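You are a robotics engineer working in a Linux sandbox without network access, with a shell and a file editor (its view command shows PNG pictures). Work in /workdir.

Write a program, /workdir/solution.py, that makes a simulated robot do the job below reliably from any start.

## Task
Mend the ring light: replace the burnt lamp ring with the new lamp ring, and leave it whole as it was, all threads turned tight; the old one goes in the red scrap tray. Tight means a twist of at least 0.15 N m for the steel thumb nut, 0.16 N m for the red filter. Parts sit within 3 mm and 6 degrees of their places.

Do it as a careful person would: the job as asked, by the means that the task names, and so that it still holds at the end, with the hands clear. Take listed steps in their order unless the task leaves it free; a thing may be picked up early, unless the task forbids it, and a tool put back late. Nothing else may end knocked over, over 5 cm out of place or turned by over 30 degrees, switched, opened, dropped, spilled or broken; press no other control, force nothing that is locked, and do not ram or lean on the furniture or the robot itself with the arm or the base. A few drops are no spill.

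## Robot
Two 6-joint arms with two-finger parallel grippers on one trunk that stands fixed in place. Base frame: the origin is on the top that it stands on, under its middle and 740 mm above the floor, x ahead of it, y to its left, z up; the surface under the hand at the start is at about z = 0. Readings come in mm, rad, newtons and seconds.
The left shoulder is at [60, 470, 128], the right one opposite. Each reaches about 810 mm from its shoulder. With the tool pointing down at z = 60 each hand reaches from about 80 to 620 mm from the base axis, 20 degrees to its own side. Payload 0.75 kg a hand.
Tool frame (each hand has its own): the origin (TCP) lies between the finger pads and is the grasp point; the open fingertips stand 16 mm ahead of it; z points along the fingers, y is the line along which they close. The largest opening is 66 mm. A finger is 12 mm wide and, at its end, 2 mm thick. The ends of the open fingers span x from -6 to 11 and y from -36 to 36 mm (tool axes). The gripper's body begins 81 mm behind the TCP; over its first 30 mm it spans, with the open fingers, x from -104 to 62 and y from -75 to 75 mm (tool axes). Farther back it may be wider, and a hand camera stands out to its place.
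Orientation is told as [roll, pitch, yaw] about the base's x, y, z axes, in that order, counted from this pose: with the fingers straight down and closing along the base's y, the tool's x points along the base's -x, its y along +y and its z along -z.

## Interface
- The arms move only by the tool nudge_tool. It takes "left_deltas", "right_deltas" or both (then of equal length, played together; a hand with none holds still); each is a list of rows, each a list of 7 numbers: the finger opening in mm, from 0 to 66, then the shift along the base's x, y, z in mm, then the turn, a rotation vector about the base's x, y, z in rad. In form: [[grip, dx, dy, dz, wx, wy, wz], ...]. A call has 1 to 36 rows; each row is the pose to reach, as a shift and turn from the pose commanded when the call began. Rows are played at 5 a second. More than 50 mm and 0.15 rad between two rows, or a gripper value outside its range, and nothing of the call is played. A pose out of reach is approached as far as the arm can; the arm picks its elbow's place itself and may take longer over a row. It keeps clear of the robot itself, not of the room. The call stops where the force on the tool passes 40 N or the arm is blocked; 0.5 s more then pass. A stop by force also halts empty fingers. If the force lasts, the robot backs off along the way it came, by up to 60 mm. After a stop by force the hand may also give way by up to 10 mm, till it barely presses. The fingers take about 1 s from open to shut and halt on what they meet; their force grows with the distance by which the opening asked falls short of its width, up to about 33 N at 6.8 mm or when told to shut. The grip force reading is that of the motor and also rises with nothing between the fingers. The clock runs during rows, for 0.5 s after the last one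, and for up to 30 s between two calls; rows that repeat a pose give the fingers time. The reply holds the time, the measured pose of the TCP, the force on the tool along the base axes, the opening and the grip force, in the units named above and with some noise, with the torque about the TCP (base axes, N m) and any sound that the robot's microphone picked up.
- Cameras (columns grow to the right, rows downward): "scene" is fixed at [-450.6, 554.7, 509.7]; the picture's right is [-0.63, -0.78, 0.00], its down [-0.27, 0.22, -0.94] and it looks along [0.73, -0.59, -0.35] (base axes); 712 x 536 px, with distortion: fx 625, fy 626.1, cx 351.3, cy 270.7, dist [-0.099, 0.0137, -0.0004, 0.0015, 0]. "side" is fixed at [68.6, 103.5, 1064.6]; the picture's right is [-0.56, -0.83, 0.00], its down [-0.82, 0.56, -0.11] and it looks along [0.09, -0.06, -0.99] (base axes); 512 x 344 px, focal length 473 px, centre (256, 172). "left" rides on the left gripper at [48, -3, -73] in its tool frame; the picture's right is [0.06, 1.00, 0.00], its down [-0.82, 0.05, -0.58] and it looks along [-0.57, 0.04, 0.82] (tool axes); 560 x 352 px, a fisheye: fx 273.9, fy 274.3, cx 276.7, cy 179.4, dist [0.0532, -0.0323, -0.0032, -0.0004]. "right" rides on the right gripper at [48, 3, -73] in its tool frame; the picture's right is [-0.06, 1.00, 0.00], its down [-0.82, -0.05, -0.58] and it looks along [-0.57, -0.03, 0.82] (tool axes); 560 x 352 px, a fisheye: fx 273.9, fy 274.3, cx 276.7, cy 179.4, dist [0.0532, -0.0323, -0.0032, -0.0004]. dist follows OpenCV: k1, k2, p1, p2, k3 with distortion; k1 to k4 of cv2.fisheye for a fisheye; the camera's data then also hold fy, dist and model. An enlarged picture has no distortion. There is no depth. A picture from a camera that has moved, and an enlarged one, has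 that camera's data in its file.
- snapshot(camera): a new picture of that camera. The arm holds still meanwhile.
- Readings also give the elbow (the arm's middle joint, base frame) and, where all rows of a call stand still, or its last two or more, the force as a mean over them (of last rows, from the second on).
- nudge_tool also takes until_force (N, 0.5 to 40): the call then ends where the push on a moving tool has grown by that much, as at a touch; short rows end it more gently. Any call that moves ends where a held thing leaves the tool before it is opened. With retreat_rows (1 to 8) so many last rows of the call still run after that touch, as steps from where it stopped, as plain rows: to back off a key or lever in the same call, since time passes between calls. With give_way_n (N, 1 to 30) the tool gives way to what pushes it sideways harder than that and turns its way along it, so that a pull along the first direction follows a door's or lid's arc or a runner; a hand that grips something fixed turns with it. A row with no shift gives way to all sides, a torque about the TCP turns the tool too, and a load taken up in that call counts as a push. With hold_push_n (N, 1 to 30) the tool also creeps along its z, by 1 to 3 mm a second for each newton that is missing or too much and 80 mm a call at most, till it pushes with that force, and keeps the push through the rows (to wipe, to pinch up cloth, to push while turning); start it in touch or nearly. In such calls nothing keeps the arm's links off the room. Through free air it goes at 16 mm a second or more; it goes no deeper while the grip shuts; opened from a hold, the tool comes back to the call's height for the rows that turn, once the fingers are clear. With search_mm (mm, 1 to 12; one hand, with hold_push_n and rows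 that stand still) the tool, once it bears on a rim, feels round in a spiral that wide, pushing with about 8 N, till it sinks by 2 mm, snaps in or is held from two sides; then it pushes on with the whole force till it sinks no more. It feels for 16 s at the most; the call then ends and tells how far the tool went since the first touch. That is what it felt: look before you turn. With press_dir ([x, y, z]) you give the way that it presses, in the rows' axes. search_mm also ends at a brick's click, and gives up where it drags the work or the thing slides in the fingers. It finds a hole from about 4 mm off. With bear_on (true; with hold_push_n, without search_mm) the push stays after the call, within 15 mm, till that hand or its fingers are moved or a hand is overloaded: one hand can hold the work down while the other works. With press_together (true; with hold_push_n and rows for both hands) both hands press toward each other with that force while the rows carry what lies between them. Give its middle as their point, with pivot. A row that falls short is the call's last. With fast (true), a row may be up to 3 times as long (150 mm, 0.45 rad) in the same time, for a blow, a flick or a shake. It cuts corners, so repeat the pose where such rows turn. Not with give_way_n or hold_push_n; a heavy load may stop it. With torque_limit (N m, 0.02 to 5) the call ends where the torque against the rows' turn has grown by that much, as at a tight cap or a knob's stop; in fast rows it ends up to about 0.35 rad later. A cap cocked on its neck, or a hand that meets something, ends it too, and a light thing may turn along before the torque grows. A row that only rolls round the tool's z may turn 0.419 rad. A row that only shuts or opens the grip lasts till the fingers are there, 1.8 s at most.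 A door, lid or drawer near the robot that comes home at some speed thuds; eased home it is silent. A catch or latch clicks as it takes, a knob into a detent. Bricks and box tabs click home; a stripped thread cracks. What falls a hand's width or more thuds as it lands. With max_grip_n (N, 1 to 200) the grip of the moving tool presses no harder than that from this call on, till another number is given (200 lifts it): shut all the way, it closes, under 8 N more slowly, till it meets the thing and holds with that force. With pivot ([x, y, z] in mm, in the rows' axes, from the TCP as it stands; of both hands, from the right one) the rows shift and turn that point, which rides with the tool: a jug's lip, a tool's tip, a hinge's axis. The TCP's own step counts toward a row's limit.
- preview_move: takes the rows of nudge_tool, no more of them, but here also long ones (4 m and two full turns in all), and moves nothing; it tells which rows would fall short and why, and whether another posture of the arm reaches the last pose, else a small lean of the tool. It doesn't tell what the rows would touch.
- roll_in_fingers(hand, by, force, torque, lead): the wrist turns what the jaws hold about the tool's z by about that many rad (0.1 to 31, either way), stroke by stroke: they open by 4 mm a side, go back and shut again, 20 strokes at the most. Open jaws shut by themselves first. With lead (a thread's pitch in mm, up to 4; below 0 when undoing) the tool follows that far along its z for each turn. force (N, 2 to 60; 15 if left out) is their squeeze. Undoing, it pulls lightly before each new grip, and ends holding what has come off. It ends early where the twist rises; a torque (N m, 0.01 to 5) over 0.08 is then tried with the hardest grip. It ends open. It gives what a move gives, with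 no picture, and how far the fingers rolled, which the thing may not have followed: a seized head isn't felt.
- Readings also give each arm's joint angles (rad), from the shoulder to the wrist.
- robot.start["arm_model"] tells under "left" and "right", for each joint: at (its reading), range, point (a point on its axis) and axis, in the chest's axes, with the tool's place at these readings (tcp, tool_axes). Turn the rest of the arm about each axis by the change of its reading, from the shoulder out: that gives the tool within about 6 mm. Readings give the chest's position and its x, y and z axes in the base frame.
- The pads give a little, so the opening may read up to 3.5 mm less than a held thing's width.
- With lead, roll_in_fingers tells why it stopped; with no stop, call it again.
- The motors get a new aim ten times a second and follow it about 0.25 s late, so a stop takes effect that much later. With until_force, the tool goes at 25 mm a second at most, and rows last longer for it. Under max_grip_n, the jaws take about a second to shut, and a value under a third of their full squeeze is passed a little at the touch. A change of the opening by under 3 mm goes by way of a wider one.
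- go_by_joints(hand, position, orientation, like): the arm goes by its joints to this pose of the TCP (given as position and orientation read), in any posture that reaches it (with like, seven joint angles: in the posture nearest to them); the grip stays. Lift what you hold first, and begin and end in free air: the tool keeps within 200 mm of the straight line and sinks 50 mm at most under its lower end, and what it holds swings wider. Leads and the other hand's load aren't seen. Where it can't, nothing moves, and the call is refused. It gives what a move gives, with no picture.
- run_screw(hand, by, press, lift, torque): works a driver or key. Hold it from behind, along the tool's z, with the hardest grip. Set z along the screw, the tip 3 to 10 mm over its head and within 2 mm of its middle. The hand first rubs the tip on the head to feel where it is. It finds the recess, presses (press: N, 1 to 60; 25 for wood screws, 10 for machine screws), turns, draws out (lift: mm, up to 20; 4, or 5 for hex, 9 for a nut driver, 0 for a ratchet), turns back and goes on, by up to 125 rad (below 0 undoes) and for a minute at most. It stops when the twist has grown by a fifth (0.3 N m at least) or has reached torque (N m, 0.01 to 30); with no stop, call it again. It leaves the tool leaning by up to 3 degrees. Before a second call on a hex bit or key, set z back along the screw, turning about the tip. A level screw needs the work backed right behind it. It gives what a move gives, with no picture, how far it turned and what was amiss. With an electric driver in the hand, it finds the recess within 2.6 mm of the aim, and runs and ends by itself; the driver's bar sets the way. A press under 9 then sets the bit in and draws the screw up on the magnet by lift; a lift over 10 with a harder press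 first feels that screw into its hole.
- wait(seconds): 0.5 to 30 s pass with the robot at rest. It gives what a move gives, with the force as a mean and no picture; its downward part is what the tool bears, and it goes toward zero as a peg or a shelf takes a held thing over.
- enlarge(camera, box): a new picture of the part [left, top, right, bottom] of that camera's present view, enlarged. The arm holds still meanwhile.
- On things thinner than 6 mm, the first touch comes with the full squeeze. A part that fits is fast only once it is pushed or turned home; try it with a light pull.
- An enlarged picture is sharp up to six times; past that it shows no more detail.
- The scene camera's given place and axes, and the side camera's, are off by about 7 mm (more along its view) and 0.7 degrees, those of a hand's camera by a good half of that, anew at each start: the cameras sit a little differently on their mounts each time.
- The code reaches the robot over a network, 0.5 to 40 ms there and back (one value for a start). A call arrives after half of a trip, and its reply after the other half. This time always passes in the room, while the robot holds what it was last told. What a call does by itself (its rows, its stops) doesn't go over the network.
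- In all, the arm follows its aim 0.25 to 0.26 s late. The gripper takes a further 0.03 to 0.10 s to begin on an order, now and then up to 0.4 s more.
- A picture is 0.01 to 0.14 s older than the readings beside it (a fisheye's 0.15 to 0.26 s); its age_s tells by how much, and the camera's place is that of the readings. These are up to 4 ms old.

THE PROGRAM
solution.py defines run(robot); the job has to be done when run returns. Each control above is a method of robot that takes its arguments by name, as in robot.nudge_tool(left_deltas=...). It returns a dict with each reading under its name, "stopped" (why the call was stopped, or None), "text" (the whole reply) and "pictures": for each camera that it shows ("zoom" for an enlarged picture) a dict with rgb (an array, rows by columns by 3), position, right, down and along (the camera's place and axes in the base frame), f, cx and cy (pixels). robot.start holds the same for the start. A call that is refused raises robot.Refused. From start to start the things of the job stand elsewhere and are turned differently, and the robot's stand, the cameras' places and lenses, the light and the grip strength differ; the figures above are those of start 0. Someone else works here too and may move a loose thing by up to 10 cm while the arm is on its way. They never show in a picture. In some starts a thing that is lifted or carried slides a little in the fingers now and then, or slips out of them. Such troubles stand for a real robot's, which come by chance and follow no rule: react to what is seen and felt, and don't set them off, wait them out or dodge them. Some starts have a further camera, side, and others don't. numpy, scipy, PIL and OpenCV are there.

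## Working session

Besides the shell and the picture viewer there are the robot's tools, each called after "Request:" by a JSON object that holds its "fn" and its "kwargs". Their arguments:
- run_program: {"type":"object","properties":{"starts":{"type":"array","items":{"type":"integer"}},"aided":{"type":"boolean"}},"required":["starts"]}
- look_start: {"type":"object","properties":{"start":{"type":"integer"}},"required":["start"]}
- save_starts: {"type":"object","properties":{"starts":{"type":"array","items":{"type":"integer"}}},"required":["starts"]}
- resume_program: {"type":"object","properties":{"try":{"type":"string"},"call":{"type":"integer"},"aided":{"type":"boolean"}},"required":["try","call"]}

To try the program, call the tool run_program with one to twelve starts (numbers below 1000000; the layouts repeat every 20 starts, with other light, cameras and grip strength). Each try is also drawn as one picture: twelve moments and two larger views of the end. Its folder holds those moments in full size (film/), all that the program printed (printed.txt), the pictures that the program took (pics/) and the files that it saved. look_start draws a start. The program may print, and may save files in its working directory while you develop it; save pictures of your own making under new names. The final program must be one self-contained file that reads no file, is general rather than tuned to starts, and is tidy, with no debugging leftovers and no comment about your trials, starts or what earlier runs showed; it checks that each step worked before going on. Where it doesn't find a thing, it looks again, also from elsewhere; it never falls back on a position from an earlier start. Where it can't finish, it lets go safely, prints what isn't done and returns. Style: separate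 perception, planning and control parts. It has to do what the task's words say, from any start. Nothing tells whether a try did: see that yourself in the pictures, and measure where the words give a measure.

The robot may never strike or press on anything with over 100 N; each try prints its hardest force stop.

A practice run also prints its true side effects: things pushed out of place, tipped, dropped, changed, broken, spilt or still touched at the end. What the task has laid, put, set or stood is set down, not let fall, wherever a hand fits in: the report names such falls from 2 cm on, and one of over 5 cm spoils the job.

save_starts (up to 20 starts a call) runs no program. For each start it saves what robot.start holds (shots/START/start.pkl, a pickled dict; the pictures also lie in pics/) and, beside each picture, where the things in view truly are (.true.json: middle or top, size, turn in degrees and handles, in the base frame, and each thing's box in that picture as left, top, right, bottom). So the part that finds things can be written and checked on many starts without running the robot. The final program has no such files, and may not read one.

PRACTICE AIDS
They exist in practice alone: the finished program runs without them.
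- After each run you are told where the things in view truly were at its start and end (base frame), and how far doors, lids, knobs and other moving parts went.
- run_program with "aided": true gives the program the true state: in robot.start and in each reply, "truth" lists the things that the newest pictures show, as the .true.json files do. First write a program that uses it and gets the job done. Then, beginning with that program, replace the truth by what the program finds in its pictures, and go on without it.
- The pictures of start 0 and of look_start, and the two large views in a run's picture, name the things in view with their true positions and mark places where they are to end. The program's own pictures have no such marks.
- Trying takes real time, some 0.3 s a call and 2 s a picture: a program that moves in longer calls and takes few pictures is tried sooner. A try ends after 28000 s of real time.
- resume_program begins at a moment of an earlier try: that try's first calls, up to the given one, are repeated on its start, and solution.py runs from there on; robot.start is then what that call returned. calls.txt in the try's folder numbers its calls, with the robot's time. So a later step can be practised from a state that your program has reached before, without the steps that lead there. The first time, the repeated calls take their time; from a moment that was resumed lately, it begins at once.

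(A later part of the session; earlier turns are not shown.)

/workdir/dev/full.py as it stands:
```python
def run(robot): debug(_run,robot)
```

```bash
cd /workdir && ls && wc -l src/*.py dev/dbg.py dev/full.py && cat mk.sh && cat src/a_geometry.py src/b_shapes.py src/bb_parts.py
```

```text
__pycache__
dev
mk.sh
mont.py
pics
runs
shots
solution.py
src
start0
v
  149 src/a_geometry.py
  130 src/b_shapes.py
   90 src/bb_parts.py
  217 src/c_vision.py
  143 src/d_find.py
  147 src/dd_plan.py
  216 src/e_hand.py
  407 src/f_job.py
   72 dev/dbg.py
    1 dev/full.py
 1572 total
cd /workdir; if [ -n "$1" ]; then cat src/*.py dev/dbg.py dev/$1.py > solution.py; else cat src/*.py > solution.py; fi; python3 -m py_compile solution.py
"""Mend the ring light: take it apart, swap the lamp ring, and put it together again.

Lengths are in mm, angles in rad, poses are 4 x 4 matrices. The file has five parts: geometry,
the shapes of things, perception, planning, and control (one hand, then the job itself).
"""
import math
from dataclasses import dataclass, replace

import cv2
import numpy as np
from scipy import ndimage
from scipy.optimize import least_squares
from scipy.spatial import ConvexHull
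from scipy.spatial.transform import Rotation

# ======================================================================================
# Geometry
# ======================================================================================

DOWN = np.diag([-1.0, 1.0, -1.0])
UP = np.array([0.0, 0.0, 1.0])


class Trouble(Exception):
    """A step could not be done."""


def turn(vector):
    return cv2.Rodrigues(np.array(vector, float))[0]


def turn_vector(R):
    return Rotation.from_matrix(R).as_rotvec()


def pose(R=None, p=(0, 0, 0)):
    T = np.eye(4)
    T[:3, 3] = p
    if R is not None:
        T[:3, :3] = R
    return T


def shift(x, y, z):
    return pose(None, (x, y, z))


def standing(p, yaw=0.0):
    """The pose of a thing that stands upright at p."""
    return pose(turn([0, 0, yaw]), p)


def pointing_down(p, yaw):
    """The pose of a tool at p with its fingers straight down."""
    return pose(turn([0, 0, yaw]) @ DOWN, p)


def inv(T):
    return pose(T[:3, :3].T, -T[:3, :3].T @ T[:3, 3])


def apply(T, points):
    return np.asarray(points, float) @ T[:3, :3].T + T[:3, 3]


def twist(x, pivot=(0, 0, 0)):
    """The pose that turns by x[:3] about a pivot and shifts by x[3:]."""
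    R = turn(x[:3])
    return pose(R, pivot - R @ pivot + x[3:])


def gap(A, B, pivot=(0, 0, 0)):
    """The x for which B = A @ twist(x, pivot)."""
    E = inv(A) @ B
    return np.r_[turn_vector(E[:3, :3]), apply(E, pivot) - pivot]


def spread(degrees, mm):
    """Standard deviations for the six parts of a twist."""
    return np.r_[np.radians(degrees) * np.ones(3), mm * np.ones(3)]


def wrap(angle, period=2 * math.pi):
    return (angle + period / 2) % period - period / 2


def yaw_of(T):
    """The turn about the vertical of an upright thing or of a tool that points down."""
    return math.atan2(-T[0, 1], T[1, 1])


def tilt_of(T):
    return math.acos(np.clip(T[2, 2], -1, 1))


def orthonormal(columns):
    u, _, vt = np.linalg.svd(np.array(columns, float).T)
    return u @ vt


def heading(angle):
    return np.array([math.cos(angle), math.sin(angle), 0.0])


class Kinematics:
    """One arm's six joints, as the robot describes them."""

    JOINTS = [0, 1, 3, 4, 5, 6]

    def __init__(self, start, side):
        model = start["arm_model"][side]
        chest = pose(orthonormal(start["chest axes"]), start["chest position"])
        self.rest = np.array(model["at"])[self.JOINTS]
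        self.limits = np.array(model["range"])[self.JOINTS]
        self.points = apply(chest, np.array(model["point"])[self.JOINTS])
        axes = np.array(model["axis"])[self.JOINTS] @ chest[:3, :3].T
        self.axes = axes / np.linalg.norm(axes, axis=1, keepdims=True)
        self.tool = chest @ pose(orthonormal(model["tool_axes"]), model["tcp"])
        self.shoulder, elbow, wrist = self.points[[1, 2, 4]]
        self.span = np.linalg.norm(elbow - self.shoulder) + np.linalg.norm(wrist - elbow)
        self.hand_length = np.linalg.norm(self.tool[:3, 3] - wrist)
        self.clockwise = np.eye(6)[5] * np.sign(self.axes[5] @ self.tool[:3, 2])

    def chain(self, q):
        T, axes, points = np.eye(4), [], []
        for axis, point, angle in zip(self.axes, self.points, q - self.rest):
            axes.append(T[:3, :3] @ axis)
            points.append(apply(T, point))
            R = turn(axis * angle)
            T = T @ pose(R, point - R @ point)
        return T @ self.tool, np.array(axes), np.array(points)

    def forward(self, q):
        return self.chain(q)[0]

    def inverse(self, T, q):
        """The joint angles near q that bring the tool to T, or as near to it as the arm gets."""
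        q = np.array(q, float)
        for _ in range(25):
            F, axes, points = self.chain(q)
            J = np.r_[axes.T * 200, np.cross(axes, F[:3, 3] - points).T]
            error = np.r_[turn_vector(T[:3, :3] @ F[:3, :3].T) * 200, T[:3, 3] - F[:3, 3]]
            step = np.linalg.solve(J.T @ J + 4 * np.eye(6), J.T @ error)
            q += step * min(1, 0.3 / max(abs(step).max(), 1e-9))
            if abs(step).max() < 2e-5:
                break
        return q


# ======================================================================================
# Shapes
# ======================================================================================

def circle(centre, radius, count):
    """Points on a circle and the tangents there."""
    a = np.arange(count) * 2 * math.pi / count
    return np.array(centre) + radius * np.c_[np.cos(a), np.sin(a)], np.c_[-np.sin(a), np.cos(a)]


def lifted(points, z):
    return np.c_[points, np.full(len(points), z)]


class Prism:
    """A convex solid with upright sides; bores are (x, y, radius). Its edges count by weight."""

    def __init__(self, outline, z0, z1, bores=(), weight=1.0, foot=True):
        self.outline = np.array(outline, float)
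        self.z0, self.z1, self.bores, self.weight, self.foot = z0, z1, bores, weight, foot
        sides = np.roll(self.outline, -1, 0) - self.outline
        self.lengths = np.linalg.norm(sides, axis=1)
        self.tangents = sides / self.lengths[:, None]
        self.normals = np.c_[self.tangents[:, 1], -self.tangents[:, 0]]
        walls = np.c_[lifted(self.normals, 0), -(self.normals * self.outline).sum(1)]
        self.planes = np.r_[walls, [[0, 0, 1, -z1], [0, 0, -1, z0]]]

    def rim(self, step):
        counts = np.maximum(1, np.round(self.lengths / step)).astype(int)
        side = np.repeat(np.arange(len(counts)), counts)
        along = np.concatenate([(np.arange(n) + 0.5) / n for n in counts]) * self.lengths[side]
        return self.outline[side] + self.tangents[side] * along[:, None], self.tangents[side]

    def flanks(self, eye):
        facing = ((eye[:2] - self.outline) * self.normals).sum(1) > 0
        return self.outline[facing != np.roll(facing, 1)]

    def edges(self, eye, step):
        """Points on the edges that face an eye, and the edges' directions there."""
        rim, tangents = self.rim(step)
        facing = ((eye[:2] - rim) * np.c_[tangents[:, 1], -tangents[:, 0]]).sum(1) > 0
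        found = []
        for z, face_seen, wanted in ((self.z1, eye[2] > self.z1, True),
                                     (self.z0, eye[2] < self.z0, self.foot or eye[2] < self.z0)):
            seen = (facing | face_seen) & wanted
            found.append((lifted(rim[seen], z), lifted(tangents[seen], 0)))
            for x, y, radius in self.bores if face_seen else ():
                points, along = circle((x, y), radius, max(14, int(2 * math.pi * radius / step)))
                found.append((lifted(points, z), lifted(along, 0)))
        heights = np.arange(self.z0 + step / 2, self.z1 - step / 4, step)
        for corner in self.flanks(eye):
            found.append((np.c_[np.tile(corner, (len(heights), 1)), heights],
                          np.tile(UP, (len(heights), 1))))
        return tuple(np.concatenate(column) for column in zip(*found))


class Round(Prism):
    """An upright cylinder."""

    def __init__(self, radius, z0, z1, at=(0, 0), bore=0, **options):
        self.centre, self.radius = np.array(at, float), radius
        bores = [(*at, bore)] if bore else ()
        super().__init__(circle(at, radius, 18)[0], z0, z1, bores, **options)

    def rim(self, step):
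        return circle(self.centre, self.radius, max(10, int(2 * math.pi * self.radius / step)))

    def flanks(self, eye):
        towards = eye[:2] - self.centre
        distance = np.linalg.norm(towards)
        if distance <= self.radius:
            return []
        a = math.atan2(towards[1], towards[0]) + np.array([-1, 1]) * math.acos(self.radius / distance)
        return self.centre + self.radius * np.c_[np.cos(a), np.sin(a)]


class Wire:
    """Straight edges that hide nothing."""

    weight = 1.0
    planes = np.array([[0.0, 0.0, 0.0, 1.0]])

    def __init__(self, segments):
        self.segments = np.array(segments, float)

    def edges(self, eye, step):
        points, directions = [], []
        for a, b in self.segments:
            length = np.linalg.norm(b - a)
            along = np.linspace(0.1, 0.9, max(4, int(2 * length / step)))
            points.append(a + (b - a) * along[:, None])
            directions.append(np.tile((b - a) / length, (len(along), 1)))
        return np.concatenate(points), np.concatenate(directions)


def block(half_x, half_y, z0, z1, **options):
    corners = [(half_x, -half_y), (half_x, half_y), (-half_x, half_y), (-half_x, -half_y)]
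    return Prism(corners, z0, z1, **options)


def lozenge(z0, z1, **options):
    """The outline that the lamp clamp and the shelf under the rings share."""
    half = [(26, -14), (26, 14), (10, 52.9), (-10, 52.9)]
    return Prism(half + [(-x, -y) for x, y in half], z0, z1, **options)


# The gripper, in its tool frame.
TIP = 16.0              # the fingertips stand this far ahead of the TCP
WIDEST = 66.0


def finger_edges(width):
    """The edges of the two fingers that the hand's camera sees in outline."""
    edges = [[(8.5, -0.18, 16), (-1.4, -0.18, 16.1)],
             [(-1.6, -0.15, 15.7), (-14.5, 3.43, -19.6)],
             [(8.63, 1.9, 15.1), (15.8, 17.37, -20.4)]]
    return [Wire([[(x, side * (width / 2 + y), z) for x, y, z in edge]
                  for edge in edges for side in (1, -1)])]


def finger_hulls(width):
    """The bounding planes of each finger, a little generous."""
    levels = ((17, (-3.5, 10.5), (-0.8, 3)), (-45, (-27, 25), (3, 30)), (-80, (-33, 37), (3, 30)))
    hulls = []
    for side in (1, -1):
        corners = [(x, side * (width / 2 + y), z) for z, xs, ys in levels for x in xs for y in ys]
        hulls.append(np.unique(ConvexHull(corners).equations.round(6), axis=0))
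    return hulls


def gripper_sections(opening):
    """Points that fill the gripper's cross-sections, each with its height above the fingertips."""
    def patch(x0, x1, y0, y1):
        xs, ys = (np.linspace(a, b, 2 + int((b - a) / 8)) for a, b in ((x0, x1), (y0, y1)))
        return [(x, side * y) for x in xs for y in ys for side in (1, -1)]

    sections = [(low, patch(-2.5 - 0.36 * high, 9 + 0.27 * high, opening / 2, opening / 2 + min(2 + 0.43 * high, 30)))
                for low, high in ((0, 14), (14, 30), (30, 60), (60, 97))]
    sections.append((95, patch(-37, 37, 0, 77) + patch(30, 64, 0, 30) + patch(-104, -30, 0, 50)))
    sections.append((125, patch(-104, 80, 0, 77)))
    return [(low, np.array(points)) for low, points in sections]


# The robot's own mast, in the base frame.
MAST = [Round(58, 0, 115), Round(34, 0, 500)]

# The ring light, with its origin on the table under the barrel and its posts along y.
POST_Y = 43.0
BARREL_TOP = 126.0
STUD_TOP = 130.0
PITCH = 1.0
THREAD_TURNS = {"nut": 6.5, "filter": 2.0}
FRAME = [block(44.3, 59.4, 0, 8), block(22.1, 22.1, 7, 57, weight=0.5, foot=False),
         block(19.7, 35.6, 7, 34.6, weight=0.5, foot=False), lozenge(57, 62),
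         Round(12.3, 62, 124.3, weight=0.7, foot=False)]
FRAME += [Round(5.9, 62, 109, (0, y), foot=False) for y in (-POST_Y, POST_Y)]
FRAME += [Round(2.9, 109, 128, (0, y), foot=False) for y in (-POST_Y, POST_Y)]
FRAME += [Round(4.15, 7, 8.5, (x, y), foot=False) for x in (-33.1, 33.1) for y in (-48.1, 48.1)]

# The scrap tray, with its long sides along y.
TRAY_INSIDE = (45.0, 55.0)
TRAY_FLOOR = 4.0


@dataclass(eq=False)
class Thing:
    """A part of the light, or the tray. Its origin is the middle of its underside."""

    name: str
    kind: str               # "ring", "clamp", "nut", "filter" or "tray"
    colour: str
    width: float            # along its x, between the faces that the fingers hold
    height: float
    hold: float = 0.0       # the height of the fingertips above its underside when it is held
    seat: tuple = None      # its place in the light's frame
    bore: float = 0.0       # the radius of the hole in its top
    place: np.ndarray = None    # its pose while it lies loose

    @property
    def threaded(self):
        return self.kind in ("nut", "filter")

    @property
    def round(self):
        return self.kind in ("ring", "nut", "filter")

    def solids(self, x=0.0, y=0.0, z=0.0, foot=True):
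        top = z + self.height
        if self.kind == "clamp":
            return [lozenge(z, top, bores=[(0, 0, self.bore), (0, POST_Y, 4.4), (0, -POST_Y, 4.4)])]
        if self.kind == "tray":
            a, b = TRAY_INSIDE
            rim = [[(s * a, -b, top), (s * a, b, top)] for s in (1, -1)]
            rim += [[(-a, s * b, top), (a, s * b, top)] for s in (1, -1)]
            return [block(a + 4.5, b + 4.5, z, top), Wire(rim)]
        bottom = z + (5.2 if self.kind == "nut" else 0)
        return [Round(self.width / 2, bottom, top, (x, y), self.bore, foot=foot or self.kind == "nut")]

    def grasp(self):
        """Its pose in the frame of a tool that holds it well."""
        off_axis = 0.7 if self.threaded else 3.0
        return pose(DOWN @ turn(UP * math.pi / 2), (off_axis, 0, TIP + self.hold))


def list_parts():
    """The light's parts from the bottom up."""
    return [Thing("burnt lamp ring", "ring", "brown", 51.4, 12, 4, (0, 0, 62), 13.4),
            Thing("reflector ring", "ring", "gold", 51.4, 12, 3.5, (0, 0, 76), 15.3),
            Thing("diffuser ring", "ring", "white", 51.4, 10, 3, (0, 0, 88), 13.4),
            Thing("polariser ring", "ring", "blue", 51.4, 10, 3, (0, 0, 98), 13.4),
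            Thing("lamp clamp", "clamp", "black", 52, 8, 2.5, (0, 0, 109), 13.8),
            Thing("left thumb nut", "nut", "steel", 22.8, 15.8, 7, (0, POST_Y, 117), 4.0),
            Thing("right thumb nut", "nut", "steel", 22.8, 15.8, 7, (0, -POST_Y, 117), 4.0),
            Thing("red filter", "filter", "red", 34.7, 14.1, 4.5, (0, 0, 117))]


def light_solids(mounted):
    return FRAME + [s for part in mounted for s in part.solids(*part.seat, foot=False)]
```

```bash
cd /workdir && cat src/e_hand.py
```

```text
# ======================================================================================
# Control: one hand
# ======================================================================================

class Hand:
    """Moves one hand to true poses, allowing for its joints' sag, friction and play.

    The robot takes rows as steps from the pose that it was last told, so that pose is kept
    here as the aim. It lies off the reading by the sag, and ahead of it by the stiction.
    """

    STICTION = np.radians([0.15, 0.6, 0.4, 0.18, 0.25, 0.11])   # a joint trails its aim by this
    PLAY = np.radians([0.1, 0.05, 0.05, 0.14, 0.06, 0.07])      # a link trails its motor by this
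    SLIGHT = np.radians([0.02, 0.05, 0.05, 0.06, 0.06, 0.1])    # not worth a move
    CLOSE_UP = [137, 0, 417, 280]

    def __init__(self, robot, side):
        self.robot, self.side = robot, side
        self.arm = Kinematics(robot.start, side)
        self.motors, self.slack, self.sag = None, np.zeros(6), np.zeros(6)
        self.opening, self.load, self.grip, self.table = WIDEST, None, None, None
        self.read(robot.start)
        mount = inv(self.reading) @ View(robot.start["pictures"][side]).camera
        self.calibration = Calibration(self.arm, mount)
        self.fix_aim()

    def read(self, reply):
        def get(name):
            return np.array(reply[f"{self.side}_{name}"], float)

        R = Rotation.from_euler("xyz", get("orientation")).as_matrix() @ DOWN
        self.reading = pose(R, get("position"))
        self.track(self.arm.inverse(self.reading, get("joint angles")[Kinematics.JOINTS]))
        self.width, self.force, self.moment = float(get("width")), get("contact_force"), get("moment")
        self.stopped = reply.get("stopped")

    def track(self, motors):
        if self.motors is not None:
            self.slack = np.clip(self.slack - (motors - self.motors), -self.PLAY, self.PLAY)
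        self.motors = motors

    @property
    def joints(self):
        return self.motors + self.slack

    @property
    def tool(self):
        return self.calibration.tool(self.joints)

    @property
    def position(self):
        return self.tool[:3, 3]

    @property
    def camera(self):
        return self.tool @ self.calibration.mount

    @property
    def shoulder(self):
        return self.arm.shoulder + self.calibration.x[12:]

    def spare_reach(self, p):
        """How much farther the arm could stretch with the tool pointing down at p."""
        return self.arm.span - np.linalg.norm(p + UP * self.arm.hand_length - self.shoulder, axis=-1)

    def reaches(self, p):
        return self.spare_reach(p) > 8 and np.linalg.norm((p - self.shoulder)[:2]) > 150

    def ceiling(self, p):
        """The greatest height that the TCP reaches above p."""
        room = (self.arm.span - 4) ** 2 - np.sum((p - self.shoulder)[:2] ** 2)
        return self.shoulder[2] + math.sqrt(max(room, 0)) - self.arm.hand_length

    def drawn_in(self, p, spare=4):
        """The point at the height of p that is nearest to it and within reach."""
        out = (p - self.shoulder) * [1, 1, 0]
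        limit = math.sqrt((self.arm.span - spare) ** 2 - (p[2] + self.arm.hand_length - self.shoulder[2]) ** 2)
        return p - out * max(0, 1 - limit / np.linalg.norm(out))

    def holds(self, part):
        return self.opening == 0 and abs(self.width - part.width) < 4

    def last_joint(self, p, yaws):
        """The last joint's angle with the tool pointing down at p, for each yaw."""
        return wrap(self.joints_for(pointing_down(p, 0))[5] - self.arm.clockwise[5] * np.asarray(yaws))

    def picture(self, close=True):
        """A picture from the hand's camera: enlarged about the fingertips, or its whole view."""
        if close:
            view = View(self.robot.enlarge(camera=self.side, box=self.CLOSE_UP)["pictures"]["zoom"])
        else:
            view = View(self.robot.snapshot(camera=self.side)["pictures"][self.side])
        self.track(self.arm.inverse(view.camera @ inv(self.calibration.nominal_mount), self.motors))
        if self.table is None and not close:
            self.table = table_colour(view)
        view.camera, view.table, view.joints = self.camera, self.table, self.joints
        view.fingers = [planes @ self.calibration.mount for planes in finger_hulls(self.width)]
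        view.blockers = list(view.fingers)
        if self.load:
            view.blockers += screens(self.load.solids(), inv(self.calibration.mount) @ self.grip)
        return view

    def fix_aim(self):
        """Makes the aim known, by sending the hand to where it is."""
        p, yaw = self.reading[:3, 3], yaw_of(self.reading)
        self.read(self.robot.go_by_joints(hand=self.side, position=p.tolist(), orientation=[0.0, 0.0, yaw]))
        self.aim = pointing_down(p, yaw)

    def play(self, steps, **options):
        """Leads the aim through (motor angles, opening) steps, in as many calls as they need."""
        rows, last = [], self.aim
        for angles, opening in steps:
            T = self.arm.forward(angles + self.sag)
            x = gap(last, T)
            swing = np.linalg.norm(x[:3]) / (0.41 if np.linalg.norm(x[:2]) < 0.002 else 0.145)
            count = math.ceil(max(1, swing, np.linalg.norm(x[3:]) / 48))
            rows += [(last @ twist(x * (i + 1) / count), opening) for i in range(count)]
            last = T
        for first in range(0, len(rows), 36):
            call = rows[first:first + 36]
            deltas = [[float(v) for v in (opening, *(T - self.aim)[:3, 3],
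                                          *turn_vector(T[:3, :3] @ self.aim[:3, :3].T))]
                      for T, opening in call]
            self.read(self.robot.nudge_tool(**{f"{self.side}_deltas": deltas}, **options))
            self.aim, self.opening = call[-1]
            if self.stopped:
                self.aim = self.reading
                if "torque" not in self.stopped:
                    raise Trouble(self.stopped)
                return

    def drive(self, path, learn=True, **options):
        """Leads the links through closely spaced joint angles, and leaves the joints relaxed."""
        steps, links, ways = [], self.joints, np.zeros(6)
        for following in path:
            moving = abs(following - links) * math.sqrt(len(path)) > self.SLIGHT
            ways = np.where(moving, np.sign(following - links), ways)
            links = following
            motors = np.where(ways != 0, links + ways * self.PLAY, self.motors)
            steps.append((motors + ways * self.STICTION, self.opening))
        self.play(steps + [steps[-1], (motors, self.opening)], **options)
        if learn:
            self.sag += 0.5 * np.clip(motors - self.motors, -0.02, 0.02)

    def joints_for(self, goal):
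        """The joint angles at a true pose, with the last joint within half a turn of its middle."""
        near = self.joints - self.arm.clockwise * wrap(yaw_of(goal) - yaw_of(self.tool))
        q = self.calibration.joints(goal, near)
        return np.r_[q[:5], wrap(q[5])]

    def move(self, *goals, pace=30.0, **options):
        """Straight moves through true poses, at most pace mm a row."""
        start, first, path = self.tool, self.joints, []
        for goal in goals:
            last, way = self.joints_for(goal), goal[:3, 3] - start[:3, 3]
            if np.linalg.norm(way) < 1 and abs(last - first).max() < 0.02 and goal is not goals[-1]:
                continue
            spin = wrap(yaw_of(goal) - yaw_of(start))
            lean = turn_vector((turn(UP * spin) @ start[:3, :3]).T @ goal[:3, :3])
            count = math.ceil(max(1, np.linalg.norm(way) / pace, abs(last - first).max() / 0.12))
            q = first
            for t in np.arange(1, count + 1) / count:
                R = turn(UP * spin * t) @ start[:3, :3] @ turn(lean * t)
                q = self.calibration.joints(pose(R, start[:3, 3] + way * t), q)
                path.append(np.r_[q[:5], first[5] + (last[5] - first[5]) * t])
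            start, first = goal, last
        self.drive(path, **options)

    def joint_step(self, way, spin=(0, 0, 0), free=(0, 1, 3, 4, 5)):
        """The change of the free joints that shifts the fingertips, and turns them as far as it can."""
        T, axes, points = self.arm.chain(self.joints + self.calibration.x[:6])
        J = np.r_[axes.T * 30, np.cross(axes, apply(T, (0, 0, TIP)) - points).T]
        change = np.zeros(6)
        change[list(free)] = np.linalg.lstsq(J[:, free], np.r_[np.multiply(spin, 30), way], rcond=None)[0]
        return change

    def miss(self, goal):
        """The shift of the fingertips and the turn that are missing to a true pose."""
        tool = self.tool
        return apply(goal, (0, 0, TIP)) - apply(tool, (0, 0, TIP)), turn_vector(goal[:3, :3] @ tool[:3, :3].T)

    def settle(self, goal, within=0.6, pace=30.0, tries=5):
        """Moves to a true pose. The last bit is left to the joints that stick the least."""
        for _ in range(tries):
            way, spin = self.miss(goal)
            high = abs(way[2]) > within + 1
            if np.linalg.norm(way[:2]) < within and not high and np.linalg.norm(spin) < 0.012 * (within + 1):
                return True
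            if np.linalg.norm(way) > 4 or np.linalg.norm(spin) > 0.012 * (within + 1):
                self.move(goal, pace=pace)
            else:
                self.drive([self.joints + self.joint_step(way * [1, 1, high], spin)])
        return False

    def jaws(self, opening, **options):
        opening = float(np.clip(opening, 0, WIDEST))
        self.play([(self.motors, opening)] * 2, **options)

    def strain(self, push):
        """The motor angles that press down (above 0) or pull up by so many mm past the stiction."""
        change = self.joint_step((0, 0, -push), free=range(6))
        return self.motors + change + self.STICTION * np.sign(change) * (abs(change) > self.SLIGHT)

    def roll(self, angle, opening, push=0.0, last_push=None, pace=0.4, **options):
        """Sets the jaws, then turns the hand clockwise about its own axis while it presses or pulls."""
        count = math.ceil(abs(angle) / pace)
        during, after = self.strain(push), self.strain(push if last_push is None else last_push)
        steps = [(self.motors, self.opening), (self.motors, opening)] if opening != self.opening else []
        steps += [(during + self.arm.clockwise * angle * (i + 1) / count, opening) for i in range(count)]
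        self.play(steps + [(after + self.arm.clockwise * angle, opening)] * 2, **options)

    def twist_felt(self):
        """The torque with which the work resists a clockwise turn."""
        return -float(self.moment @ self.reading[:3, 2])
```

```bash
cd /workdir && cat src/f_job.py
```

```text
# ======================================================================================
# Control: the job
# ======================================================================================

class Bench:
    """What is where: the light, the parts on it, and the things that lie loose."""

    def __init__(self):
        self.parts = list_parts()
        self.mounted = list(self.parts)
        self.new_ring = replace(self.parts[0], name="new lamp ring", colour="green")
        self.tray = Thing("scrap tray", "tray", "red", 100, 28)
        self.light, self.table = None, Table()

    def loose(self):
        return [thing for thing in (*self.parts, self.new_ring, self.tray) if thing.place is not None]

    def seat(self, part):
        return self.light @ shift(*part.seat)

    def room(self, without=None):
        solids = [(solid, np.eye(4)) for solid in MAST]
        solids += [(solid, self.light) for solid in light_solids(self.mounted)]
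        solids += [(solid, thing.place) for thing in self.loose() if thing is not without
                   for solid in thing.solids()]
        hollows = [(block(*TRAY_INSIDE, 0, 0), self.tray.place)] if self.tray.place is not None else []
        return Room(self.table.heights(solids, hollows, [without] if without else []))

    def could_be(self, thing, p):
        """Whether a thing seen at p lies on the table and is not a like thing that is known."""
        twins = [other for other in self.loose() if other is not thing and other.colour == thing.colour
                 and other.kind == thing.kind]
        apart = all(np.linalg.norm((other.place[:3, 3] - p)[:2]) > thing.width * 0.8 for other in twins)
        return apart and self.table.lies_open(p, thing.width)


class Looking:
    """Moves the hands about, and keeps the bench and the hands' calibration up to date."""

    def __init__(self, robot):
        self.hands = [Hand(robot, "left"), Hand(robot, "right")]
        self.bench = Bench()

    def other(self, hand):
        return self.hands[hand is self.hands[0]]

    def rest(self, hand):
        goal = pointing_down((270, math.copysign(440, hand.shoulder[1]), 260), 0)
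        if np.linalg.norm((goal - hand.tool)[:3, 3]) > 60:
            hand.move(*plan_route(hand, goal))

    def travel(self, hand, goal, within=3.0):
        """Takes a hand over everything to a pose, with the other hand out of the way."""
        self.rest(self.other(hand))
        hand.move(*plan_route(hand, goal))
        if not hand.settle(goal, within, tries=3) and np.linalg.norm(hand.miss(goal)[0]) > within + 8:
            hand.fix_aim()
            raise Trouble(f"the {hand.side} hand does not get to {goal[:3, 3].round()}")

    def survey(self):
        """Finds the light, calibrates both hands on it, and finds the new ring and the tray."""
        bench = self.bench
        self.seek_light()
        for hand in self.hands:
            self.calibrate(hand)
            for T in survey_poses(hand)[:3]:
                self.travel(hand, T, 15)
                self.overlook(hand, [thing for thing in (bench.tray, bench.new_ring) if thing.place is None])
        for thing in (bench.tray, bench.new_ring):
            if thing.place is None:
                self.search(thing)

    def seek_light(self):
        for hand in self.hands:
            for T in survey_poses(hand):
                self.travel(hand, T, 15)
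                view = hand.picture(close=False)
                fit = find_light(view, self.bench.parts)
                if fit:
                    seen = view.camera @ fit.T
                    self.bench.light = standing(apply(seen, UP * 60) * [1, 1, 0], wrap(yaw_of(seen), math.pi))
                    hand.calibration.add_sighting(view.joints, fit, self.bench.light)
                    return
        raise Trouble("the ring light was not found")

    def calibrate(self, hand):
        for k, T in enumerate(sighting_poses(hand, self.bench.light[:3, 3], (230, 195, 180))):
            self.travel(hand, T, 8)
            if k == 0:
                self.overlook(hand, [], chart=False)
                view = hand.picture()
                hand.calibration.add_fingers(fit_edges(
                    view, finger_edges(hand.width), inv(hand.calibration.mount), spread(0.4, 4), scales=FAR))
            self.sight_light(hand, spread(4, 12) if k == 0 else spread(1.5, 5), tries=24 if k == 0 else 6)

    def overlook(self, hand, wanted, chart=True):
        """Takes a wide picture, charts the table in it, and notes where wanted things lie."""
        view = hand.picture(close=False)
        if chart:
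            self.bench.table.update(view, self.bench.light)
        for thing in wanted:
            thing.place = self.find(view, thing)

    def find(self, view, thing):
        return find_loose(view, thing, wanted=lambda p: self.bench.could_be(thing, p))

    def sight_light(self, hand, sigma=spread(0.5, 3), tries=0):
        """Looks at the light, and corrects by it where the hand is and how it holds its load."""
        view = hand.picture()
        if hand.load:
            self.check_grip(hand, view)
        solids, expected = light_solids(self.bench.mounted), inv(view.camera) @ self.bench.light
        fit = fit_edges(view, solids, expected, sigma, view.blockers, pivot=Calibration.PIVOT)
        if tries or fit.score < 0.5:
            fit = search_edges(view, solids, expected, np.maximum(sigma, spread(1, 4)), view.blockers,
                               Calibration.PIVOT, tries or 8)
        if fit.score < 0.42:
            raise Trouble("the light does not look as it should")
        hand.calibration.add_sighting(view.joints, fit, self.bench.light)
        view.camera = hand.camera
        return view

    def check_grip(self, hand, view):
        """Measures how the load sits in the fingers."""
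        part, mount = hand.load, hand.calibration.mount
        fit = find_held(view, part, inv(mount) @ hand.grip) if hand.holds(part) else None
        if fit is None:
            raise Trouble(f"the {part.name} is not in the fingers")
        hand.grip = mount @ fit.T
        view.blockers = view.fingers + screens(part.solids(), fit.T)

    def search(self, thing):
        """Looks for a thing: round where it was last known, then over the whole table."""
        last, thing.place = thing.place, None
        near = sorted(self.hands, key=lambda hand: 0 if last is None else -hand.spare_reach(last[:3, 3]))
        poses = [] if last is None else [(near[0], T) for T in sighting_poses(near[0], last[:3, 3], [250] * 3)]
        for hand, T in poses + [(hand, T) for hand in near for T in survey_poses(hand)]:
            self.travel(hand, T, 15)
            self.overlook(hand, [thing])
            if thing.place is not None:
                return
        raise Trouble(f"the {thing.name} was not found")


class Job(Looking):
    """Takes the light apart and puts it together again."""

    TIGHT = 0.27        # N m

    def hand_at_light(self, part):
        return max(self.hands, key=lambda hand: hand.spare_reach(self.bench.seat(part)[:3, 3] + UP * 50))

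    def cross_yaw(self, hand):
        """The yaw at which the fingers close across the light, clear of its posts."""
        yaws = yaw_of(self.bench.light) + np.array([-1, 1]) * math.pi / 2
        return yaws[abs(hand.last_joint(self.bench.light[:3, 3] + UP * 140, yaws)).argmin()]

    def stroke(self, hand, part):
        """The yaw at which a clockwise stroke on a threaded part begins, and the stroke's length."""
        if part.kind == "filter":
            return self.cross_yaw(hand) + 1.05, 2.1
        middle = hand.last_joint(self.bench.seat(part)[:3, 3] + UP * 25, 0.0) * hand.arm.clockwise[5]
        return middle + 2.65, 5.3

    def on_seat(self, part, yaw, lift=0.0):
        """The pose of a part on or above its seat, turned for a tool with this yaw."""
        return standing(self.bench.seat(part)[:3, 3] + UP * lift, yaw + math.pi / 2)

    # ---- loose parts

    def grip(self, hand, part):
        hand.jaws(0)
        if not hand.holds(part):
            hand.jaws(part.width + 10)
            raise Trouble(f"the fingers missed the {part.name}")
        hand.load, hand.grip = part, part.grasp()

    def let_go(self, hand, opening):
        hand.jaws(opening)
        hand.load = None

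    def pick_up(self, hand, part):
        """Looks at a loose part and lifts it. False if it turns out to lie elsewhere."""
        liked = self.cross_yaw(hand)
        for height in (HOVER, TIP + part.height + 9):
            goal = plan_grasp(hand, self.bench.room(part), part, part.place, liked)
            if goal is None:
                return False
            self.travel(hand, shift(0, 0, height - goal[2, 3]) @ goal, 4 if height == HOVER else 1.5)
            if height == HOVER:
                hand.jaws(part.width + 16)
            found = self.find(hand.picture(), part)
            if found is None:
                self.search(part)
                return False
            moved = np.linalg.norm((found - part.place)[:2, 3])
            part.place, liked = found, yaw_of(goal)
            if moved > (20 if height == HOVER else 5):
                return False
        goal = standing(found[:3, 3], liked + math.pi / 2 + wrap(yaw_of(found) - liked - math.pi / 2, math.pi)
                        * (not part.round)) @ inv(part.grasp())
        hand.settle(goal, 1.2, pace=6, tries=3)
        self.grip(hand, part)
        part.place = None
        hand.move(shift(0, 0, 35) @ hand.tool, pace=10, learn=False)
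        self.check_grip(hand, hand.picture())
        return True

    def fetch(self, hand, part):
        """Gets a loose part into a hand; the other hand passes it on if it lies out of reach."""
        for _ in range(8):
            if hand.load is part:
                return
            if part.place is None:
                self.search(part)
            room = self.bench.room(part)
            able = [h for h in (hand, self.other(hand)) if plan_grasp(h, room, part, part.place, 0) is not None]
            if not able:
                raise Trouble(f"no hand can get at the {part.name}")
            if self.pick_up(able[0], part) and able[0] is not hand:
                self.park(able[0], self.hands)
        raise Trouble(f"the {part.name} could not be picked up")

    def lower_to(self, hand, place):
        """Lowers the load until it stands at a place. False if it meets something on the way."""
        part = hand.load
        self.check_grip(hand, hand.picture())
        goal = place @ inv(hand.grip)
        hand.move(shift(0, 0, 20) @ goal, pace=15)
        hand.move(shift(0, 0, -3.5) @ goal, pace=5, learn=False)
        if hand.miss(goal)[0][2] < -5:
            hand.move(shift(0, 0, 40) @ goal, pace=10, learn=False)
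            return False
        stands = hand.tool @ hand.grip
        part.place = standing(np.r_[stands[:2, 3], place[2, 3]], yaw_of(stands))
        self.let_go(hand, part.width + 11)
        hand.move(pose(hand.tool[:3, :3], np.r_[hand.position[:2], HOVER]), pace=15, learn=False)
        return True

    def park(self, hand, users):
        """Sets the load down on a free place where the users can take it up again."""
        part, liked, taken = hand.load, self.cross_yaw(hand), []
        for _ in range(4):
            room = self.bench.room()
            place = plan_parking(users, room, part, self.bench.light, liked, taken)
            goal = plan_grasp(hand, room, part, place, liked)
            self.travel(hand, pose(goal[:3, :3], np.r_[goal[:2, 3], HOVER]), 4)
            if self.lower_to(hand, goal @ part.grasp()):
                return
            taken.append(place[:3, 3])
        raise Trouble(f"the {part.name} could not be set down")

    def scrap(self, part):
        """Sets a part down in the tray."""
        tray = self.bench.tray
        for _ in range(5):
            hand = next((h for h in self.hands if h.load and h.reaches(tray.place[:3, 3] + UP * 90)), None)
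            if hand is None:
                for holder in self.hands:
                    if holder.load:
                        self.park(holder, self.hands)
                hand = max(self.hands, key=lambda h: h.spare_reach(tray.place[:3, 3]))
                self.fetch(hand, part)
            place = tray.place @ shift(0, 0, TRAY_FLOOR)
            goal = plan_grasp(hand, self.bench.room(), part, place, self.cross_yaw(hand))
            if goal is None:
                raise Trouble("there is no room for the hand in the tray")
            self.travel(hand, shift(0, 0, 75) @ goal, 4)
            found = self.find(hand.picture(close=False), tray)
            if found is None:
                self.search(tray)
                continue
            moved = abs(gap(tray.place, found @ standing((0, 0, 0), -wrap(yaw_of(found) - yaw_of(tray.place), math.pi) * 0)))
            off = np.linalg.norm((found - tray.place)[:2, 3]) + 50 * abs(wrap(yaw_of(found) - yaw_of(tray.place), math.pi))
            tray.place = found
            if off < 7 and self.lower_to(hand, standing(found[:3, 3] + UP * TRAY_FLOOR, yaw_of(goal) + math.pi / 2)):
                return
        raise Trouble(f"the {part.name} could not be set into the tray")

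    # ---- the light

    def take_hold(self, hand, part, yaw, lift=0.0):
        """Brings the open fingers round a part that sits on the light."""
        goal = self.on_seat(part, yaw, lift) @ inv(part.grasp())
        self.travel(hand, shift(0, 0, max(part.height + 12, 160 - goal[2, 3])) @ goal, 2)
        hand.jaws(part.width + (8 if part.threaded else 13))
        self.sight_light(hand)
        hand.settle(shift(0, 0, part.height - part.hold + 3) @ goal, 0.8, pace=12, tries=3)
        self.sight_light(hand)
        hand.settle(goal, 0.8, pace=5, tries=4)
        return goal

    def unscrew(self, hand, part):
        first, sweep = self.stroke(hand, part)
        goal = self.take_hold(hand, part, first - sweep)
        for turned in np.arange(1, 16) * sweep:
            height = hand.position[2]
            hand.roll(-sweep, 0, last_push=-5)
            if not hand.holds(part):
                raise Trouble(f"the fingers missed the {part.name}")
            if hand.position[2] > height + 2.5 and hand.force[2] > -12:
                hand.play([(hand.strain(-5), 0)] * 3)
                if hand.position[2] > height + 6.5:
                    hand.load, hand.grip = part, part.grasp()
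                    return
            hand.roll(sweep, part.width + 8)
            hand.settle(shift(0, 0, PITCH * turned / (2 * math.pi)) @ goal, 1.0, tries=3)
        raise Trouble(f"the {part.name} does not come off")

    def take_off(self, part):
        """Takes the topmost part off the light, and keeps it in the hand."""
        hand = self.hand_at_light(part)
        if part.threaded:
            self.unscrew(hand, part)
        else:
            self.take_hold(hand, part, self.cross_yaw(hand))
            self.grip(hand, part)
        self.bench.mounted.remove(part)
        clear = STUD_TOP + 8 - (hand.tool @ hand.grip)[2, 3]
        hand.move(shift(0, 0, clear) @ hand.tool, pace=6, learn=False)
        self.sight_light(hand)
        return hand

    def thread_onto(self, hand, part, yaw):
        """Leads the held part over the barrel or the studs, by a few millimetres."""
        top = (STUD_TOP if part.kind in ("clamp", "nut") else BARREL_TOP) - part.seat[2]

        def goal(lift):
            return self.on_seat(part, yaw, lift) @ inv(hand.grip)

        self.travel(hand, goal(top + 11), 2)
        for _ in range(4):
            self.sight_light(hand)
            hand.settle(goal(top + 4), 0.7, pace=6, tries=4)
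            self.sight_light(hand)
            hand.settle(goal(top + 3), 0.6, pace=6, tries=4)
            hand.move(goal(top - 8), pace=2.5, learn=False)
            self.sight_light(hand)
            if (hand.tool @ hand.grip)[2, 3] < part.seat[2] + top - 3.5:
                return
            hand.move(goal(top + 8), pace=6, learn=False)
        raise Trouble(f"the {part.name} does not go on")

    def slide_home(self, hand, part):
        yaw = self.cross_yaw(hand)
        self.thread_onto(hand, part, yaw)
        goal = self.on_seat(part, yaw) @ inv(hand.grip)
        hand.move(shift(0, 0, -3) @ goal, pace=5, learn=False)
        if hand.miss(goal)[0][2] < -4:
            raise Trouble(f"the {part.name} sticks")
        self.let_go(hand, part.width + 12)
        self.bench.mounted.append(part)
        hand.move(shift(0, 0, 22) @ hand.tool, pace=12, learn=False)

    def screw_on(self, hand, part):
        first, sweep = self.stroke(hand, part)
        self.thread_onto(hand, part, first)
        start, turned = hand.motors, 0.0
        for _ in range(20):
            before = hand.motors
            hand.roll(sweep, 0, push=1.5, pace=0.2, torque_limit=0.08)
            angle, stopped = (hand.motors - before) @ hand.arm.clockwise, hand.stopped
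            turned += angle
            hand.load = None
            hand.roll((start - hand.motors) @ hand.arm.clockwise, part.width + 8)
            lift = max(0, THREAD_TURNS[part.kind] - turned / (2 * math.pi)) * PITCH
            hand.settle(self.on_seat(part, first, lift * (not stopped)) @ inv(part.grasp()), 1.0, tries=3)
            if stopped and self.tighten(hand, part):
                self.bench.mounted.append(part)
                hand.move(shift(0, 0, 25) @ hand.tool, pace=12, learn=False)
                return
        raise Trouble(f"the {part.name} does not get tight")

    def tighten(self, hand, part):
        """Turns on by small steps until the twist is enough. False if the part still runs freely."""
        hand.jaws(0)
        idle, tight = hand.twist_felt(), False
        for _ in range(12):
            hand.roll(0.07, 0)
            tight = hand.twist_felt() - idle > self.TIGHT
            if tight:
                break
        hand.jaws(part.width + 8)
        return tight

    def put_on(self, part):
        hand = self.hand_at_light(part)
        self.fetch(hand, part)
        (self.screw_on if part.threaded else self.slide_home)(hand, part)

    def mend(self):
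        bench = self.bench
        burnt, *kept = bench.parts
        self.survey()
        for part in reversed(kept):
            hand = self.take_off(part)
            self.park(hand, [hand])
        self.take_off(burnt)
        self.scrap(burnt)
        for part in (bench.new_ring, *kept):
            self.put_on(part)
        for hand in self.hands:
            self.rest(hand)


def run(robot):
    Job(robot).mend()
```

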